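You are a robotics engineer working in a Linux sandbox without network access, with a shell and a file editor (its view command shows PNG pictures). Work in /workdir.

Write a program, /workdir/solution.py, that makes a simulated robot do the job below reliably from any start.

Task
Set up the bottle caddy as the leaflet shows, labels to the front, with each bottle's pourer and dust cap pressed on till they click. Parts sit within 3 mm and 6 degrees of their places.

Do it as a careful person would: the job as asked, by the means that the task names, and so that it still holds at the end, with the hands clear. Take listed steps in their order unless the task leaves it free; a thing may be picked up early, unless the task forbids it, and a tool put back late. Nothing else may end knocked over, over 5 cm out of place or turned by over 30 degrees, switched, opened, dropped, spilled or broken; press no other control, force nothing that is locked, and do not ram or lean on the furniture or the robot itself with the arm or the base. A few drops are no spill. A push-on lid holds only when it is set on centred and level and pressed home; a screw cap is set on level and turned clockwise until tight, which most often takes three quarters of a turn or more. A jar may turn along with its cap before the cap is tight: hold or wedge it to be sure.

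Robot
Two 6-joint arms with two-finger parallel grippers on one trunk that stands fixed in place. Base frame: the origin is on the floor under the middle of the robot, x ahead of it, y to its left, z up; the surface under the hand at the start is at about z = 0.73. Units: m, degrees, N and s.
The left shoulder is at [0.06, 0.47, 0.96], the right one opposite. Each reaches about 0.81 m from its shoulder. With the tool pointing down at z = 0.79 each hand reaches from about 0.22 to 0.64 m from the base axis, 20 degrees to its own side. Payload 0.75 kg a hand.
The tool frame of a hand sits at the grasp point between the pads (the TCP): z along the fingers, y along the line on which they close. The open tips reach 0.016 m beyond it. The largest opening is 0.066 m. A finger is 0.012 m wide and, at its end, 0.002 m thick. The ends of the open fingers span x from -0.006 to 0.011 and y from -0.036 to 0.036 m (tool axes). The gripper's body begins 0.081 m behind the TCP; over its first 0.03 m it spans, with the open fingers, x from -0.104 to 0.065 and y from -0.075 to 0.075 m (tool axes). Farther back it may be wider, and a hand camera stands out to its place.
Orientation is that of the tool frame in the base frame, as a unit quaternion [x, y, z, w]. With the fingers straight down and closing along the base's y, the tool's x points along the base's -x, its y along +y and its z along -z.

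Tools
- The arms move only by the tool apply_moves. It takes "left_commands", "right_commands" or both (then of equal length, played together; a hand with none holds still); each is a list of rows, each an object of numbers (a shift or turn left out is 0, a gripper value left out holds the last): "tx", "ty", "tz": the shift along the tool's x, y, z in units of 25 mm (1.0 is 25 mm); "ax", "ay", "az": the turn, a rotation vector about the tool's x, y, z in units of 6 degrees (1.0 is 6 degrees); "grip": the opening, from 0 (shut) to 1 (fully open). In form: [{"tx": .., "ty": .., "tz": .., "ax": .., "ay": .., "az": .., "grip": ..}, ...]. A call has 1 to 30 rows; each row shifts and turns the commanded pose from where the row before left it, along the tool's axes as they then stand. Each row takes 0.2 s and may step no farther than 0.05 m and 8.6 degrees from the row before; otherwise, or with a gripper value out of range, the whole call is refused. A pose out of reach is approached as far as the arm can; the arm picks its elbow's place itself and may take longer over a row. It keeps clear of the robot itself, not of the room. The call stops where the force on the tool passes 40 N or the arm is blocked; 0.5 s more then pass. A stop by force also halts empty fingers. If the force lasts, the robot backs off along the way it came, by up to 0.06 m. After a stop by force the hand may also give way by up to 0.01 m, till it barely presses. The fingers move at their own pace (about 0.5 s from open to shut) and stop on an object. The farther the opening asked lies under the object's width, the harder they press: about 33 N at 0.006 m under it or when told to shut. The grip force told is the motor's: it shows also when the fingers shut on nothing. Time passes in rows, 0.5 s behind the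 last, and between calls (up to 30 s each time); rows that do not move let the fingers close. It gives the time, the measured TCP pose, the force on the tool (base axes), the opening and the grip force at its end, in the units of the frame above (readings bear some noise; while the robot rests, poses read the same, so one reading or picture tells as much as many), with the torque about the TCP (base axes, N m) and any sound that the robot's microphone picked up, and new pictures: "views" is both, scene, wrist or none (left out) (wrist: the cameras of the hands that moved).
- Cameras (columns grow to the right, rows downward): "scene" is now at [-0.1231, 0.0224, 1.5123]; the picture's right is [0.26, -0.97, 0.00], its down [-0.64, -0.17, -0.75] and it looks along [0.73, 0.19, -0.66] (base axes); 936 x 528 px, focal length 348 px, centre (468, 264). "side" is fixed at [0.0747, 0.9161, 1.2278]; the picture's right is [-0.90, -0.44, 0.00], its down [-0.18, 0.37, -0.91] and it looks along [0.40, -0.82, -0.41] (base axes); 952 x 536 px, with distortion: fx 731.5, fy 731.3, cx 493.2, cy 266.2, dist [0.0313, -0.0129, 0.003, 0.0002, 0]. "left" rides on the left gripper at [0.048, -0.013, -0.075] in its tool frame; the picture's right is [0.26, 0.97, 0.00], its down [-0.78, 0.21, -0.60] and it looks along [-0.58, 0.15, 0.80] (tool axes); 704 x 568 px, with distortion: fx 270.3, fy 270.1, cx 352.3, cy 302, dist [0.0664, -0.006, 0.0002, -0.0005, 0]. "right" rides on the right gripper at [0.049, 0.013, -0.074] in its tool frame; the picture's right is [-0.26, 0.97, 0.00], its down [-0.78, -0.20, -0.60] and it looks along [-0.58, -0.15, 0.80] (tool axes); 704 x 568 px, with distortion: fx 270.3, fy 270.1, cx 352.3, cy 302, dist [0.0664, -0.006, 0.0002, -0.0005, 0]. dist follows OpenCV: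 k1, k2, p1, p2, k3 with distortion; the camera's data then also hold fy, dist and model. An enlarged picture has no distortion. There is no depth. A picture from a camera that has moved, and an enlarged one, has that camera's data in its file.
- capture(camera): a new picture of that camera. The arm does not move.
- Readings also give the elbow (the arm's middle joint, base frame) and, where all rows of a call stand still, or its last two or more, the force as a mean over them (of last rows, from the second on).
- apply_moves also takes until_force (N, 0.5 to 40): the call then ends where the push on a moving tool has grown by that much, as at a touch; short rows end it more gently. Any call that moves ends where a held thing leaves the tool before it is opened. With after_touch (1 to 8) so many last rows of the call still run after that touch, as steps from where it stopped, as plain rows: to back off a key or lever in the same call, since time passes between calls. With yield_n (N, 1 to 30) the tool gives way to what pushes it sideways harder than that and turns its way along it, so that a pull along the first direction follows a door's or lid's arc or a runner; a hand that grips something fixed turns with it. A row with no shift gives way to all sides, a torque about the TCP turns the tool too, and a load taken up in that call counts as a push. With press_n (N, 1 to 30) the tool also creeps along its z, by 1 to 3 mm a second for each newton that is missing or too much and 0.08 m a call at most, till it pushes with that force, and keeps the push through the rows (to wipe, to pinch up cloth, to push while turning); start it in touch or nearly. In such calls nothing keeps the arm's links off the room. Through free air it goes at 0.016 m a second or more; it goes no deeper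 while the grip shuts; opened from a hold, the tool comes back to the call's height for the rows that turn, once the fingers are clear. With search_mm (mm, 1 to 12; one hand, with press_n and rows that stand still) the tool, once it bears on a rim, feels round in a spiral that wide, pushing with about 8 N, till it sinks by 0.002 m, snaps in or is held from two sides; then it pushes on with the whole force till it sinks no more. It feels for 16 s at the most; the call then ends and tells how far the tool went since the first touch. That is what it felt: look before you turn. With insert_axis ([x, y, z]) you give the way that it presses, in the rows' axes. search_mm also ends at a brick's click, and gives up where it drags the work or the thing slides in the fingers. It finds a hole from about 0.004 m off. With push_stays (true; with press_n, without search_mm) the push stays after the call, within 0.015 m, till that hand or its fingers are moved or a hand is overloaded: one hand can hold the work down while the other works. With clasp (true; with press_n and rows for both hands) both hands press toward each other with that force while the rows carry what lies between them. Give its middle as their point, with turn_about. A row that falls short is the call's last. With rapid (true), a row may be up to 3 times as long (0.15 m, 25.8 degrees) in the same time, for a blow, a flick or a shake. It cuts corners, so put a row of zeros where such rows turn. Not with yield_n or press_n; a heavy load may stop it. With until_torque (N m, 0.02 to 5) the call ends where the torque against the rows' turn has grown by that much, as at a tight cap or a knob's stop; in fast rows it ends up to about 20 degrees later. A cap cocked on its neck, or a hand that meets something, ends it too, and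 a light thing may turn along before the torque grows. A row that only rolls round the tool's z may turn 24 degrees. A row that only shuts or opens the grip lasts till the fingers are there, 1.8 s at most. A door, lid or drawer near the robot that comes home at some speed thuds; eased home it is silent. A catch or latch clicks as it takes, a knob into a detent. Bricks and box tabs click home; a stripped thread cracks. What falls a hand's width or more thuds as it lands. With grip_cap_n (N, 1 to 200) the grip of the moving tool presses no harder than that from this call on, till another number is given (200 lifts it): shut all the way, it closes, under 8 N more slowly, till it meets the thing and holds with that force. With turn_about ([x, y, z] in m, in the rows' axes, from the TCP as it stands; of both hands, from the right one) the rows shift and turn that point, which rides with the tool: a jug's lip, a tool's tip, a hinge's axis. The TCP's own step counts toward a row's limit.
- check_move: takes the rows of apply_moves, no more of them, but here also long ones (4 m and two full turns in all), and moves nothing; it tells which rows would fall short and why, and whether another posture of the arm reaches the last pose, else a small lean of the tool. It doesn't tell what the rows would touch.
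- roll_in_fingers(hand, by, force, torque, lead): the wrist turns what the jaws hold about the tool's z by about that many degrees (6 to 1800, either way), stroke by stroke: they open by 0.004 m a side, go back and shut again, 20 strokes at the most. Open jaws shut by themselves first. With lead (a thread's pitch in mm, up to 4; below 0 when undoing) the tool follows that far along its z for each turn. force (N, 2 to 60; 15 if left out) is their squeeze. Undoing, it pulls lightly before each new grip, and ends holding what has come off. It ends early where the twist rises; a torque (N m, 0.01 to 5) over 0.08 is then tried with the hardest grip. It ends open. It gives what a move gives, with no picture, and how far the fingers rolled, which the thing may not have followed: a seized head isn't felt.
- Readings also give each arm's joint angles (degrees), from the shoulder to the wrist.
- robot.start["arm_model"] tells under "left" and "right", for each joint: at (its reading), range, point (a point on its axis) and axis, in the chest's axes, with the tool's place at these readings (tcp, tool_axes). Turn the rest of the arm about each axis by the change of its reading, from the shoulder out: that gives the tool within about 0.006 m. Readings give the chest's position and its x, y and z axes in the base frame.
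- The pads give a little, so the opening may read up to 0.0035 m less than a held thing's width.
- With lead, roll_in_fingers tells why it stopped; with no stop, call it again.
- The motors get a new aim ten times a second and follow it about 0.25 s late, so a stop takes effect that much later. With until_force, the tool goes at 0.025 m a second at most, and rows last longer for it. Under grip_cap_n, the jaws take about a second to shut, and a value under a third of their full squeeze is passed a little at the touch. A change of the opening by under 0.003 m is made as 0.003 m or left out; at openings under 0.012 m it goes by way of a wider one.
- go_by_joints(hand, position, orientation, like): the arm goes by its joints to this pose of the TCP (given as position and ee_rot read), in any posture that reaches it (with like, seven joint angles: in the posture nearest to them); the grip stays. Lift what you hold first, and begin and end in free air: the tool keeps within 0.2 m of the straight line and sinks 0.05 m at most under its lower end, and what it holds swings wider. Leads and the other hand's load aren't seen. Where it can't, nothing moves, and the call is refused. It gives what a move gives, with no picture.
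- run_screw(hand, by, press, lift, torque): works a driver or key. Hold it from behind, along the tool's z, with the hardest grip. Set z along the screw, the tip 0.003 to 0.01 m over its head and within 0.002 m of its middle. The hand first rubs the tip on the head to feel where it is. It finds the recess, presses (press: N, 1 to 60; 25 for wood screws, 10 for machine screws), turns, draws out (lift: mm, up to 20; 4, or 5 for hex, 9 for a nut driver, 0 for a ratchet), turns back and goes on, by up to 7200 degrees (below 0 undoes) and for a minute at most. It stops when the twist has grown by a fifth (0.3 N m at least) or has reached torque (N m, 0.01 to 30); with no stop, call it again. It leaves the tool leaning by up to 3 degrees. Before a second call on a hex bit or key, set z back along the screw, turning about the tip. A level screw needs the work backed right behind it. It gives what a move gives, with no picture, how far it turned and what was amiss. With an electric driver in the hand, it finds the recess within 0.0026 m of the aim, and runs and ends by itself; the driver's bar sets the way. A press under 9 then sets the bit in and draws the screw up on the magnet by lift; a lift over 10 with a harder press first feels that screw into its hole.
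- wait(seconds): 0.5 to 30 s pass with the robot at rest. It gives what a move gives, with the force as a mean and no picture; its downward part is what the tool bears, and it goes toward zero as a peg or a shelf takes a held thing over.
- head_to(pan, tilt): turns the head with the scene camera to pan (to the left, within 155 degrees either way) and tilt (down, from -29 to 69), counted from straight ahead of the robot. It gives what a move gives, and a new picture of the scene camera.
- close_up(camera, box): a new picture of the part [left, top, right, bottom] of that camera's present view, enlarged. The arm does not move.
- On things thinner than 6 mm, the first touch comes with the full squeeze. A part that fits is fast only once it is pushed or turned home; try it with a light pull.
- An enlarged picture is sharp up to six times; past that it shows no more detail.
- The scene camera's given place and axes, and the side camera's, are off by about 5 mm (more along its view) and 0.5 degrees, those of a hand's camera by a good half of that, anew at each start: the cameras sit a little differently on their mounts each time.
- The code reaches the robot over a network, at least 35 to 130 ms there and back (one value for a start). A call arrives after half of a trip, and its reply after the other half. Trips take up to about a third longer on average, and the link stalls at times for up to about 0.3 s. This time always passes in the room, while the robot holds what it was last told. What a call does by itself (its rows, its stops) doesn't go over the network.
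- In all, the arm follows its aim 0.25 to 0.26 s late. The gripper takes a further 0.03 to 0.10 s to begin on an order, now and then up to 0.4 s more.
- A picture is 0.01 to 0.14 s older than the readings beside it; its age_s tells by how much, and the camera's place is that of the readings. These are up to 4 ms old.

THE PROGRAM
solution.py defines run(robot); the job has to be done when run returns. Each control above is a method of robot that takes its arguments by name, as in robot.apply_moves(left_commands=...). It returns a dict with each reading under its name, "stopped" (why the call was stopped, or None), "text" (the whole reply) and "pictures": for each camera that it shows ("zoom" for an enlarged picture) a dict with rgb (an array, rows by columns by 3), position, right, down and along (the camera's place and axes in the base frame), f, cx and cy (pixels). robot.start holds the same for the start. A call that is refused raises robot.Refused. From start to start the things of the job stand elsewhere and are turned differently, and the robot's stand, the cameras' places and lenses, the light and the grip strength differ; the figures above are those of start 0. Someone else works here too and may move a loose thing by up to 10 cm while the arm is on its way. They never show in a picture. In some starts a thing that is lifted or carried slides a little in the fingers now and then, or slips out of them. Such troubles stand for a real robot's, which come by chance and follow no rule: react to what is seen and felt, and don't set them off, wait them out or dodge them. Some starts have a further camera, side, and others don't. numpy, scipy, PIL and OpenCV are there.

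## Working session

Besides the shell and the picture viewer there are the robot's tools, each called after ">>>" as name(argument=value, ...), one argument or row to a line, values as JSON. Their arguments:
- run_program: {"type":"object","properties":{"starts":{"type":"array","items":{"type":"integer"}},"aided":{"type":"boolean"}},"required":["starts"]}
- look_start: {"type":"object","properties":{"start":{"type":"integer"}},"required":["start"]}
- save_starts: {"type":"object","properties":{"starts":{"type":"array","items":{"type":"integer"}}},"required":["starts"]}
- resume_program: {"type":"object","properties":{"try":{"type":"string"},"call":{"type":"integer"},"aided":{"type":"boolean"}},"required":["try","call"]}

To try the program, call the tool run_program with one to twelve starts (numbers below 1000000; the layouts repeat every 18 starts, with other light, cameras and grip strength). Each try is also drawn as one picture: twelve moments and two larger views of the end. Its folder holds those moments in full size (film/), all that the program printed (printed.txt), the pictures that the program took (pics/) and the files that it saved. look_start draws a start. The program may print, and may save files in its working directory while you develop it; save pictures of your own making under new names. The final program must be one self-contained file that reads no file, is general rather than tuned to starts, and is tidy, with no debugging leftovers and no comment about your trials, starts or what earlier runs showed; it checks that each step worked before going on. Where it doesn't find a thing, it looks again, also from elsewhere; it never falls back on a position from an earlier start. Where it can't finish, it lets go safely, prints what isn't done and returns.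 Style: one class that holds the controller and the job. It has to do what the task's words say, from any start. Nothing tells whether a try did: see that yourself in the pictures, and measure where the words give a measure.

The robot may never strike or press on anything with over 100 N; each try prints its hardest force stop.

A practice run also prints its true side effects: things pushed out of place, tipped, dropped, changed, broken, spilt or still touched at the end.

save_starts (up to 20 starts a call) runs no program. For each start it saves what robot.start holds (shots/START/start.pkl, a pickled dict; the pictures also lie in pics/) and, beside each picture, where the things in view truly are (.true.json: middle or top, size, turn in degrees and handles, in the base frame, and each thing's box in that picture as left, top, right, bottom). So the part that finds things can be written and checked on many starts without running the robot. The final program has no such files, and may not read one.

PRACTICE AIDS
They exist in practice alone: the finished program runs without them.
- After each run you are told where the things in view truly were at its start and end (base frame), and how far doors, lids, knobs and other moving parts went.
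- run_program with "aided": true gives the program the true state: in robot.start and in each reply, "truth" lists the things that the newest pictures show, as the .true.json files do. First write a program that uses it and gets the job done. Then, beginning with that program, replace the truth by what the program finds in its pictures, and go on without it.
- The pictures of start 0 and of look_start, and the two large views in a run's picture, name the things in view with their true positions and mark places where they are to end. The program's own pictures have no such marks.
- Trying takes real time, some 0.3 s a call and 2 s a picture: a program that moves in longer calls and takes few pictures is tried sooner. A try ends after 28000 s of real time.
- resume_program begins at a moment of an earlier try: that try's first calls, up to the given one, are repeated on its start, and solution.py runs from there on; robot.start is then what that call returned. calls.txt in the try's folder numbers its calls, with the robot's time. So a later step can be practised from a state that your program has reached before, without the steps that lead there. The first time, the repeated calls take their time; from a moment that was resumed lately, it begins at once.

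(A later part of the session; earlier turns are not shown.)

>>> run_program(
  starts=[27,28,29,30,31,32,33,34,35],
  aided=true,
)

```text
start 27: the program ran to its end; ended at 190 s after 82 calls; force stops 0; side effects: none; picture: runs/009_start27/film.png
truly, at the start (base frame, m): bottle caddy middle [0.467, -0.051, 0.748], turned -91.0 degrees; square vermouth bottle middle [0.602, 0.26, 0.794], turned -102.0 degrees; square red bitter bottle middle [0.35, 0.094, 0.794], turned 99.0 degrees; square pimento dram bottle middle [0.525, 0.169, 0.794], turned 44.0 degrees; large thimble measure middle [0.409, 0.166, 0.75], turned 144.0 degrees; small thimble measure middle [0.572, 0.062, 0.745], turned 115.0 degrees; green pourer middle [0.456, -0.279, 0.774], turned -97.0 degrees; green dust cap middle [0.578, -0.276, 0.737], turned -58.0 degrees; red pourer middle [0.516, -0.287, 0.774], turned -97.0 degrees; red dust cap middle [0.326, -0.338, 0.742], turned -107.0 degrees; yellow pourer middle [0.397, -0.272, 0.774], turned -97.0 degrees; yellow dust cap middle [0.499, -0.404, 0.742], turned -125.0 degrees; pourer holder middle [0.456, -0.279, 0.742], turned -97.0 degrees
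truly, at the end (base frame, m): bottle caddy middle [0.467, -0.051, 0.748], turned -91.0 degrees; square vermouth bottle middle [0.602, 0.26, 0.794], turned -102.0 degrees; square red bitter bottle middle [0.35, 0.094, 0.794], turned 99.0 degrees; square pimento dram bottle middle [0.525, 0.169, 0.794], turned 44.0 degrees; large thimble measure middle [0.409, 0.166, 0.75], turned 144.0 degrees; small thimble measure middle [0.572, 0.062, 0.745], turned 115.0 degrees; green pourer middle [0.456, -0.279, 0.774], turned -97.0 degrees; green dust cap middle [0.578, -0.276, 0.737], turned -58.0 degrees; red pourer middle [0.516, -0.287, 0.774], turned -97.0 degrees; red dust cap middle [0.326, -0.338, 0.742], turned -107.0 degrees; yellow pourer middle [0.397, -0.272, 0.774], turned -97.0 degrees; yellow dust cap middle [0.499, -0.404, 0.742], turned -125.0 degrees; cherry pick middle [0.395, 0.489, 0.753], turned -90.0 degrees; green mailer left inner wall middle [0.255, -0.773, 0.731], turned to 0.0 degrees (shut 90.0, open 0.0); garnish rest middle [0.395, 0.465, 0.743], turned -90.0 degrees; kumquat middle [0.395, 0.42, 0.751], turned -90.0 degrees
truly, parts that move: green mailer left inner wall turns from 90 (shut) to 0 (open) degrees: 0 at the start, 0 to 0 on the way, 0 at the end; green mailer left wall top turns from 90 (shut) to 0 (open) degrees: 0 at the start, 0 to 0 on the way, 0 at the end; green mailer left outer wall turns from 90 (shut) to 0 (open) degrees: -0 at the start, -0 to -0 on the way, -0 at the end; green mailer left front ear turns from 90 (shut) to 0 (open) degrees: -0 at the start, -0 to -0 on the way, -0 at the end

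start 28: the program ran to its end; ended at 193 s after 82 calls; force stops 0; side effects: none; picture: runs/009_start28/film.png
truly, at the start (base frame, m): bottle caddy middle [0.487, 0.023, 0.748], turned -92.0 degrees; square vermouth bottle middle [0.596, 0.396, 0.794], turned 53.0 degrees; square red bitter bottle middle [0.498, 0.245, 0.794], turned -105.0 degrees; square pimento dram bottle middle [0.574, 0.262, 0.794], turned -57.0 degrees; large thimble measure middle [0.343, 0.378, 0.75], turned 15.0 degrees; small thimble measure middle [0.506, 0.382, 0.745], turned 4.0 degrees; green pourer middle [0.493, -0.205, 0.774], turned -89.0 degrees; green dust cap middle [0.61, -0.166, 0.742], turned -123.0 degrees; red pourer middle [0.553, -0.204, 0.774], turned -89.0 degrees; red dust cap middle [0.378, -0.146, 0.737], turned 12.0 degrees; yellow pourer middle [0.433, -0.206, 0.774], turned -89.0 degrees; yellow dust cap middle [0.557, -0.266, 0.742], turned -84.0 degrees; pourer holder middle [0.493, -0.205, 0.742], turned -89.0 degrees; kumquat middle [0.395, 0.52, 0.751], turned -90.0 degrees; leaflet middle [0.743, 0.052, 0.863], turned -87.0 degrees; black spill tray middle [0.51, 0.525, 0.736], turned -90.0 degrees
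truly, at the end (base frame, m): bottle caddy middle [0.487, 0.023, 0.748], turned -92.0 degrees; square vermouth bottle middle [0.596, 0.396, 0.794], turned 53.0 degrees; square red bitter bottle middle [0.498, 0.245, 0.794], turned -105.0 degrees; square pimento dram bottle middle [0.574, 0.262, 0.794], turned -57.0 degrees; large thimble measure middle [0.343, 0.378, 0.75], turned 15.0 degrees; small thimble measure middle [0.506, 0.382, 0.745], turned 4.0 degrees; green pourer middle [0.493, -0.205, 0.774], turned -89.0 degrees; green dust cap middle [0.61, -0.166, 0.742], turned -123.0 degrees; red pourer middle [0.553, -0.204, 0.774], turned -89.0 degrees; red dust cap middle [0.378, -0.146, 0.737], turned 12.0 degrees; yellow pourer middle [0.433, -0.206, 0.774], turned -89.0 degrees; yellow dust cap middle [0.557, -0.266, 0.742], turned -84.0 degrees; green mailer left inner wall middle [0.255, -0.673, 0.731], turned to 0.0 degrees (shut 90.0, open 0.0); green mailer left wall top middle [0.255, -0.703, 0.731], turned to 0.0 degrees (shut 90.0, open 0.0); cherry pick middle [0.395, 0.589, 0.753], turned -90.0 degrees; kumquat middle [0.395, 0.52, 0.751], turned -90.0 degrees
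truly, parts that move: green mailer left inner wall turns from 90 (shut) to 0 (open) degrees: 0 at the start, 0 to 0 on the way, 0 at the end; green mailer left wall top turns from 90 (shut) to 0 (open) degrees: 0 at the start, 0 to 0 on the way, 0 at the end; green mailer left outer wall turns from 90 (shut) to 0 (open) degrees: -0 at the start, -0 to -0 on the way, -0 at the end; green mailer left front ear turns from 90 (shut) to 0 (open) degrees: -0 at the start, -0 to -0 on the way, -0 at the end

start 29: the program ran to its end; ended at 195 s after 82 calls; force stops 0; side effects: none; picture: runs/009_start29/film.png
truly, at the start (base frame, m): bottle caddy middle [0.57, 0.028, 0.748], turned -88.0 degrees; square vermouth bottle middle [0.56, 0.381, 0.794], turned -64.0 degrees; square red bitter bottle middle [0.47, 0.303, 0.794], turned -76.0 degrees; square pimento dram bottle middle [0.587, 0.263, 0.794], turned -67.0 degrees; large thimble measure middle [0.468, 0.127, 0.75], turned -91.0 degrees; small thimble measure middle [0.357, 0.185, 0.745], turned -22.0 degrees; green pourer middle [0.512, -0.201, 0.774], turned -90.0 degrees; green dust cap middle [0.698, -0.239, 0.742], turned -109.0 degrees; red pourer middle [0.572, -0.201, 0.774], turned -90.0 degrees; red dust cap middle [0.632, -0.237, 0.742], turned -56.0 degrees; yellow pourer middle [0.452, -0.201, 0.774], turned -90.0 degrees; yellow dust cap middle [0.486, -0.143, 0.742], turned -66.0 degrees; pourer holder middle [0.512, -0.201, 0.742], turned -90.0 degrees
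truly, at the end (base frame, m): bottle caddy middle [0.57, 0.028, 0.748], turned -88.0 degrees; square vermouth bottle middle [0.56, 0.381, 0.794], turned -64.0 degrees; square red bitter bottle middle [0.47, 0.303, 0.794], turned -76.0 degrees; square pimento dram bottle middle [0.587, 0.263, 0.794], turned -67.0 degrees; large thimble measure middle [0.468, 0.127, 0.75], turned -91.0 degrees; small thimble measure middle [0.357, 0.185, 0.745], turned -22.0 degrees; green pourer middle [0.512, -0.201, 0.774], turned -90.0 degrees; green dust cap middle [0.698, -0.239, 0.742], turned -109.0 degrees; red pourer middle [0.572, -0.201, 0.774], turned -90.0 degrees; red dust cap middle [0.632, -0.237, 0.742], turned -56.0 degrees; yellow pourer middle [0.452, -0.201, 0.774], turned -90.0 degrees; yellow dust cap middle [0.486, -0.143, 0.742], turned -66.0 degrees; green mailer left inner wall middle [0.305, -0.673, 0.731], turned to 0.0 degrees (shut 90.0, open 0.0); green mailer left wall top middle [0.305, -0.703, 0.731], turned to 0.0 degrees (shut 90.0, open 0.0); green mailer left front ear middle [0.22, -0.739, 0.731], turned to -0.0 degrees (shut 90.0, open 0.0); green mailer left outer wall middle [0.305, -0.734, 0.731], turned to -0.0 degrees (shut 90.0, open 0.0)
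truly, parts that move: green mailer left inner wall turns from 90 (shut) to 0 (open) degrees: 0 at the start, 0 to 0 on the way, 0 at the end; green mailer left wall top turns from 90 (shut) to 0 (open) degrees: 0 at the start, 0 to 0 on the way, 0 at the end; green mailer left front ear turns from 90 (shut) to 0 (open) degrees: -0 at the start, -0 to -0 on the way, -0 at the end; green mailer left outer wall turns from 90 (shut) to 0 (open) degrees: -0 at the start, -0 to -0 on the way, -0 at the end

start 30: the program ran to its end; ended at 190 s after 82 calls; force stops 0; side effects: none; picture: runs/009_start30/film.png
truly, at the start (base frame, m): bottle caddy middle [0.53, 0.036, 0.748], turned 77.0 degrees; square vermouth bottle middle [0.664, 0.379, 0.794], turned -19.0 degrees; square red bitter bottle middle [0.468, 0.319, 0.794], turned 37.0 degrees; square pimento dram bottle middle [0.558, 0.325, 0.794], turned -64.0 degrees; large thimble measure middle [0.398, 0.095, 0.75], turned -86.0 degrees; small thimble measure middle [0.305, 0.291, 0.745], turned -73.0 degrees; green pourer middle [0.458, -0.207, 0.774], turned -84.0 degrees; green dust cap middle [0.607, -0.215, 0.742], turned -82.0 degrees; red pourer middle [0.517, -0.201, 0.774], turned -84.0 degrees; red dust cap middle [0.42, -0.277, 0.737], turned -61.0 degrees; yellow pourer middle [0.398, -0.213, 0.774], turned -84.0 degrees; yellow dust cap middle [0.576, -0.282, 0.737], turned -103.0 degrees; pourer holder middle [0.458, -0.207, 0.742], turned -84.0 degrees
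truly, at the end (base frame, m): bottle caddy middle [0.53, 0.036, 0.748], turned 77.0 degrees; square vermouth bottle middle [0.664, 0.379, 0.794], turned -19.0 degrees; square red bitter bottle middle [0.468, 0.319, 0.794], turned 37.0 degrees; square pimento dram bottle middle [0.558, 0.325, 0.794], turned -64.0 degrees; large thimble measure middle [0.398, 0.095, 0.75], turned -86.0 degrees; small thimble measure middle [0.305, 0.291, 0.745], turned -73.0 degrees; green pourer middle [0.458, -0.207, 0.774], turned -84.0 degrees; green dust cap middle [0.607, -0.215, 0.742], turned -82.0 degrees; red pourer middle [0.517, -0.201, 0.774], turned -84.0 degrees; red dust cap middle [0.42, -0.277, 0.737], turned -61.0 degrees; yellow pourer middle [0.398, -0.213, 0.774], turned -84.0 degrees; yellow dust cap middle [0.576, -0.282, 0.737], turned -103.0 degrees; green mailer left inner wall middle [0.255, -0.673, 0.731], turned to 0.0 degrees (shut 90.0, open 0.0); cherry pick middle [0.395, 0.589, 0.753], turned -90.0 degrees; green mailer left wall top middle [0.255, -0.703, 0.731], turned to 0.0 degrees (shut 90.0, open 0.0); kumquat middle [0.395, 0.52, 0.751], turned -90.0 degrees
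truly, parts that move: green mailer left inner wall turns from 90 (shut) to 0 (open) degrees: 0 at the start, 0 to 0 on the way, 0 at the end; green mailer left wall top turns from 90 (shut) to 0 (open) degrees: 0 at the start, 0 to 0 on the way, 0 at the end; green mailer left outer wall turns from 90 (shut) to 0 (open) degrees: -0 at the start, -0 to -0 on the way, -0 at the end; green mailer left front ear turns from 90 (shut) to 0 (open) degrees: -0 at the start, -0 to -0 on the way, -0 at the end

start 31: the program ran to its end; ended at 188 s after 82 calls; force stops 0; side effects: none; picture: runs/009_start31/film.png
truly, at the start (base frame, m): bottle caddy middle [0.521, -0.064, 0.748], turned -94.0 degrees; square vermouth bottle middle [0.568, 0.313, 0.794], turned 177.0 degrees; square red bitter bottle middle [0.385, 0.192, 0.794], turned -115.0 degrees; square pimento dram bottle middle [0.501, 0.176, 0.794], turned -76.0 degrees; large thimble measure middle [0.412, 0.092, 0.75], turned -40.0 degrees; small thimble measure middle [0.609, -0.067, 0.745], turned 82.0 degrees; green pourer middle [0.486, -0.311, 0.774], turned -89.0 degrees; green dust cap middle [0.543, -0.363, 0.742], turned -62.0 degrees; red pourer middle [0.546, -0.31, 0.774], turned -89.0 degrees; red dust cap middle [0.331, -0.293, 0.742], turned -109.0 degrees; yellow pourer middle [0.426, -0.312, 0.774], turned -89.0 degrees; yellow dust cap middle [0.407, -0.251, 0.737], turned 46.0 degrees; pourer holder middle [0.486, -0.311, 0.742], turned -89.0 degrees
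truly, at the end (base frame, m): bottle caddy middle [0.521, -0.064, 0.748], turned -94.0 degrees; square vermouth bottle middle [0.568, 0.313, 0.794], turned 177.0 degrees; square red bitter bottle middle [0.385, 0.192, 0.794], turned -115.0 degrees; square pimento dram bottle middle [0.501, 0.176, 0.794], turned -76.0 degrees; large thimble measure middle [0.412, 0.092, 0.75], turned -40.0 degrees; small thimble measure middle [0.609, -0.067, 0.745], turned 82.0 degrees; green pourer middle [0.486, -0.311, 0.774], turned -89.0 degrees; green dust cap middle [0.543, -0.363, 0.742], turned -62.0 degrees; red pourer middle [0.546, -0.31, 0.774], turned -89.0 degrees; red dust cap middle [0.331, -0.293, 0.742], turned -109.0 degrees; yellow pourer middle [0.426, -0.312, 0.774], turned -89.0 degrees; yellow dust cap middle [0.407, -0.251, 0.737], turned 46.0 degrees; cherry pick middle [0.395, 0.489, 0.753], turned -90.0 degrees; green mailer left inner wall middle [0.255, -0.773, 0.731], turned to 0.0 degrees (shut 90.0, open 0.0); garnish rest middle [0.395, 0.465, 0.743], turned -90.0 degrees; kumquat middle [0.395, 0.42, 0.751], turned -90.0 degrees
truly, parts that move: green mailer left inner wall turns from 90 (shut) to 0 (open) degrees: 0 at the start, 0 to 0 on the way, 0 at the end; green mailer left wall top turns from 90 (shut) to 0 (open) degrees: 0 at the start, 0 to 0 on the way, 0 at the end; green mailer left outer wall turns from 90 (shut) to 0 (open) degrees: -0 at the start, -0 to -0 on the way, -0 at the end; green mailer left front ear turns from 90 (shut) to 0 (open) degrees: -0 at the start, -0 to -0 on the way, -0 at the end

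start 32: the program ran to its end; ended at 188 s after 82 calls; force stops 0; side effects: none; picture: runs/009_start32/film.png
truly, at the start (base frame, m): bottle caddy middle [0.557, -0.004, 0.748], turned -107.0 degrees; square vermouth bottle middle [0.662, 0.328, 0.794], turned -64.0 degrees; square red bitter bottle middle [0.49, 0.235, 0.794], turned -72.0 degrees; square pimento dram bottle middle [0.606, 0.238, 0.794], turned -117.0 degrees; large thimble measure middle [0.303, 0.266, 0.75], turned 67.0 degrees; small thimble measure middle [0.35, -0.043, 0.745], turned 100.0 degrees; green pourer middle [0.55, -0.255, 0.774], turned -92.0 degrees; green dust cap middle [0.651, -0.344, 0.737], turned -139.0 degrees; red pourer middle [0.61, -0.256, 0.774], turned -92.0 degrees; red dust cap middle [0.39, -0.308, 0.742], turned -62.0 degrees; yellow pourer middle [0.49, -0.253, 0.774], turned -92.0 degrees; yellow dust cap middle [0.45, -0.325, 0.737], turned 54.0 degrees; pourer holder middle [0.55, -0.255, 0.742], turned -92.0 degrees
truly, at the end (base frame, m): bottle caddy middle [0.557, -0.004, 0.748], turned -107.0 degrees; square vermouth bottle middle [0.662, 0.328, 0.794], turned -64.0 degrees; square red bitter bottle middle [0.49, 0.235, 0.794], turned -72.0 degrees; square pimento dram bottle middle [0.606, 0.238, 0.794], turned -117.0 degrees; large thimble measure middle [0.303, 0.266, 0.75], turned 67.0 degrees; small thimble measure middle [0.35, -0.043, 0.745], turned 100.0 degrees; green pourer middle [0.55, -0.255, 0.774], turned -92.0 degrees; green dust cap middle [0.651, -0.344, 0.737], turned -139.0 degrees; red pourer middle [0.61, -0.256, 0.774], turned -92.0 degrees; red dust cap middle [0.39, -0.308, 0.742], turned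 -62.0 degrees; yellow pourer middle [0.49, -0.253, 0.774], turned -92.0 degrees; yellow dust cap middle [0.45, -0.325, 0.737], turned 54.0 degrees; green mailer left inner wall middle [0.305, -0.723, 0.731], turned to 0.0 degrees (shut 90.0, open 0.0); green mailer left wall top middle [0.305, -0.753, 0.731], turned to 0.0 degrees (shut 90.0, open 0.0); green mailer left front ear middle [0.22, -0.789, 0.731], turned to -0.0 degrees (shut 90.0, open 0.0); cherry pick middle [0.445, 0.539, 0.753], turned -90.0 degrees
truly, parts that move: green mailer left inner wall turns from 90 (shut) to 0 (open) degrees: 0 at the start, 0 to 0 on the way, 0 at the end; green mailer left wall top turns from 90 (shut) to 0 (open) degrees: 0 at the start, 0 to 0 on the way, 0 at the end; green mailer left front ear turns from 90 (shut) to 0 (open) degrees: -0 at the start, -0 to -0 on the way, -0 at the end; green mailer left outer wall turns from 90 (shut) to 0 (open) degrees: -0 at the start, -0 to -0 on the way, -0 at the end

start 33: the program ran to its end; ended at 192 s after 82 calls; force stops 0; side effects: none; picture: runs/009_start33/film.png
truly, at the start (base frame, m): bottle caddy middle [0.57, 0.019, 0.748], turned -92.0 degrees; square vermouth bottle middle [0.459, 0.338, 0.794], turned 88.0 degrees; square red bitter bottle middle [0.454, 0.179, 0.794], turned -44.0 degrees; square pimento dram bottle middle [0.558, 0.232, 0.794], turned 7.0 degrees; large thimble measure middle [0.42, 0.031, 0.75], turned -24.0 degrees; small thimble measure middle [0.443, -0.031, 0.745], turned -40.0 degrees; green pourer middle [0.474, -0.202, 0.774], turned -87.0 degrees; green dust cap middle [0.611, -0.287, 0.742], turned -59.0 degrees; red pourer middle [0.534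, -0.199, 0.774], turned -87.0 degrees; red dust cap middle [0.334, -0.205, 0.742], turned -114.0 degrees; yellow pourer middle [0.414, -0.205, 0.774], turned -87.0 degrees; yellow dust cap middle [0.616, -0.248, 0.742], turned -60.0 degrees; pourer holder middle [0.474, -0.202, 0.742], turned -87.0 degrees
truly, at the end (base frame, m): bottle caddy middle [0.57, 0.019, 0.748], turned -92.0 degrees; square vermouth bottle middle [0.459, 0.338, 0.794], turned 88.0 degrees; square red bitter bottle middle [0.454, 0.179, 0.794], turned -44.0 degrees; square pimento dram bottle middle [0.558, 0.232, 0.794], turned 7.0 degrees; large thimble measure middle [0.42, 0.031, 0.75], turned -24.0 degrees; small thimble measure middle [0.443, -0.031, 0.745], turned -40.0 degrees; green pourer middle [0.474, -0.202, 0.774], turned -87.0 degrees; green dust cap middle [0.611, -0.287, 0.742], turned -59.0 degrees; red pourer middle [0.534, -0.199, 0.774], turned -87.0 degrees; red dust cap middle [0.334, -0.205, 0.742], turned -114.0 degrees; yellow pourer middle [0.414, -0.205, 0.774], turned -87.0 degrees; yellow dust cap middle [0.616, -0.248, 0.742], turned -60.0 degrees; green mailer left inner wall middle [0.255, -0.673, 0.731], turned to 0.0 degrees (shut 90.0, open 0.0); green mailer left wall top middle [0.255, -0.703, 0.731], turned to 0.0 degrees (shut 90.0, open 0.0); cherry pick middle [0.395, 0.589, 0.753], turned -90.0 degrees; kumquat middle [0.395, 0.52, 0.751], turned -90.0 degrees
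truly, parts that move: green mailer left inner wall turns from 90 (shut) to 0 (open) degrees: 0 at the start, 0 to 0 on the way, 0 at the end; green mailer left wall top turns from 90 (shut) to 0 (open) degrees: 0 at the start, 0 to 0 on the way, 0 at the end; green mailer left outer wall turns from 90 (shut) to 0 (open) degrees: -0 at the start, -0 to -0 on the way, -0 at the end; green mailer left front ear turns from 90 (shut) to 0 (open) degrees: -0 at the start, -0 to -0 on the way, -0 at the end

start 34: the program ran to its end; ended at 190 s after 82 calls; force stops 0; side effects: none; picture: runs/009_start34/film.png
truly, at the start (base frame, m): bottle caddy middle [0.535, 0.023, 0.748], turned -89.0 degrees; square vermouth bottle middle [0.568, 0.377, 0.794], turned -24.0 degrees; square red bitter bottle middle [0.409, 0.211, 0.794], turned 41.0 degrees; square pimento dram bottle middle [0.482, 0.224, 0.794], turned -89.0 degrees; large thimble measure middle [0.414, 0.036, 0.75], turned -157.0 degrees; small thimble measure middle [0.559, 0.23, 0.745], turned 66.0 degrees; green pourer middle [0.533, -0.187, 0.774], turned -94.0 degrees; green dust cap middle [0.67, -0.214, 0.742], turned -69.0 degrees; red pourer middle [0.593, -0.191, 0.774], turned -94.0 degrees; red dust cap middle [0.41, -0.238, 0.737], turned -96.0 degrees; yellow pourer middle [0.474, -0.183, 0.774], turned -94.0 degrees; yellow dust cap middle [0.405, -0.177, 0.742], turned -67.0 degrees; pourer holder middle [0.533, -0.187, 0.742], turned -94.0 degrees; leaflet middle [0.758, 0.048, 0.863], turned -86.0 degrees
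truly, at the end (base frame, m): bottle caddy middle [0.535, 0.023, 0.748], turned -89.0 degrees; square vermouth bottle middle [0.568, 0.377, 0.794], turned -24.0 degrees; square red bitter bottle middle [0.409, 0.211, 0.794], turned 41.0 degrees; square pimento dram bottle middle [0.482, 0.224, 0.794], turned -89.0 degrees; large thimble measure middle [0.414, 0.036, 0.75], turned -157.0 degrees; small thimble measure middle [0.559, 0.23, 0.745], turned 66.0 degrees; green pourer middle [0.533, -0.187, 0.774], turned -94.0 degrees; green dust cap middle [0.67, -0.214, 0.742], turned -69.0 degrees; red pourer middle [0.593, -0.191, 0.774], turned -94.0 degrees; red dust cap middle [0.41, -0.238, 0.737], turned -96.0 degrees; yellow pourer middle [0.474, -0.183, 0.774], turned -94.0 degrees; yellow dust cap middle [0.405, -0.177, 0.742], turned -67.0 degrees; green mailer left inner wall middle [0.255, -0.673, 0.731], turned to 0.0 degrees (shut 90.0, open 0.0); green mailer left wall top middle [0.255, -0.703, 0.731], turned to 0.0 degrees (shut 90.0, open 0.0); cherry pick middle [0.395, 0.589, 0.753], turned -90.0 degrees; kumquat middle [0.395, 0.52, 0.751], turned -90.0 degrees
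truly, parts that move: green mailer left inner wall turns from 90 (shut) to 0 (open) degrees: 0 at the start, 0 to 0 on the way, 0 at the end; green mailer left wall top turns from 90 (shut) to 0 (open) degrees: 0 at the start, 0 to 0 on the way, 0 at the end; green mailer left outer wall turns from 90 (shut) to 0 (open) degrees: -0 at the start, -0 to -0 on the way, -0 at the end; green mailer left front ear turns from 90 (shut) to 0 (open) degrees: -0 at the start, -0 to -0 on the way, -0 at the end

start 35: the program ran to its end; ended at 190 s after 82 calls; force stops 0; side effects: none; picture: runs/009_start35/film.png
truly, at the start (base frame, m): bottle caddy middle [0.562, -0.04, 0.748], turned -90.0 degrees; square vermouth bottle middle [0.573, 0.261, 0.794], turned -89.0 degrees; square red bitter bottle middle [0.379, 0.172, 0.794], turned -89.0 degrees; square pimento dram bottle middle [0.579, 0.16, 0.794], turned -91.0 degrees; large thimble measure middle [0.499, 0.19, 0.75], turned 117.0 degrees; small thimble measure middle [0.355, -0.122, 0.745], turned -116.0 degrees; green pourer middle [0.388, -0.263, 0.774], turned -78.0 degrees; green dust cap middle [0.56, -0.227, 0.742], turned -118.0 degrees; red pourer middle [0.447, -0.251, 0.774], turned -78.0 degrees; red dust cap middle [0.583, -0.339, 0.742], turned -68.0 degrees; yellow pourer middle [0.33, -0.275, 0.774], turned -78.0 degrees; yellow dust cap middle [0.549, -0.386, 0.737], turned 8.0 degrees; pourer holder middle [0.388, -0.263, 0.742], turned -78.0 degrees; leaflet middle [0.748, 0.015, 0.863], turned -91.0 degrees
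truly, at the end (base frame, m): bottle caddy middle [0.562, -0.04, 0.748], turned -90.0 degrees; square vermouth bottle middle [0.573, 0.261, 0.794], turned -89.0 degrees; square red bitter bottle middle [0.379, 0.172, 0.794], turned -89.0 degrees; square pimento dram bottle middle [0.579, 0.16, 0.794], turned -91.0 degrees; large thimble measure middle [0.499, 0.19, 0.75], turned 117.0 degrees; small thimble measure middle [0.355, -0.122, 0.745], turned -116.0 degrees; green pourer middle [0.388, -0.263, 0.774], turned -78.0 degrees; green dust cap middle [0.56, -0.227, 0.742], turned -118.0 degrees; red pourer middle [0.447, -0.251, 0.774], turned -78.0 degrees; red dust cap middle [0.583, -0.339, 0.742], turned -68.0 degrees; yellow pourer middle [0.33, -0.275, 0.774], turned -78.0 degrees; yellow dust cap middle [0.549, -0.386, 0.737], turned 8.0 degrees; cherry pick middle [0.395, 0.489, 0.753], turned -90.0 degrees; green mailer left inner wall middle [0.255, -0.773, 0.731], turned to 0.0 degrees (shut 90.0, open 0.0); garnish rest middle [0.395, 0.465, 0.743], turned -90.0 degrees; kumquat middle [0.395, 0.42, 0.751], turned -90.0 degrees
truly, parts that move: green mailer left inner wall turns from 90 (shut) to 0 (open) degrees: 0 at the start, 0 to 0 on the way, 0 at the end; green mailer left wall top turns from 90 (shut) to 0 (open) degrees: 0 at the start, 0 to 0 on the way, 0 at the end; green mailer left outer wall turns from 90 (shut) to 0 (open) degrees: -0 at the start, -0 to -0 on the way, -0 at the end; green mailer left front ear turns from 90 (shut) to 0 (open) degrees: -0 at the start, -0 to -0 on the way, -0 at the end
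```

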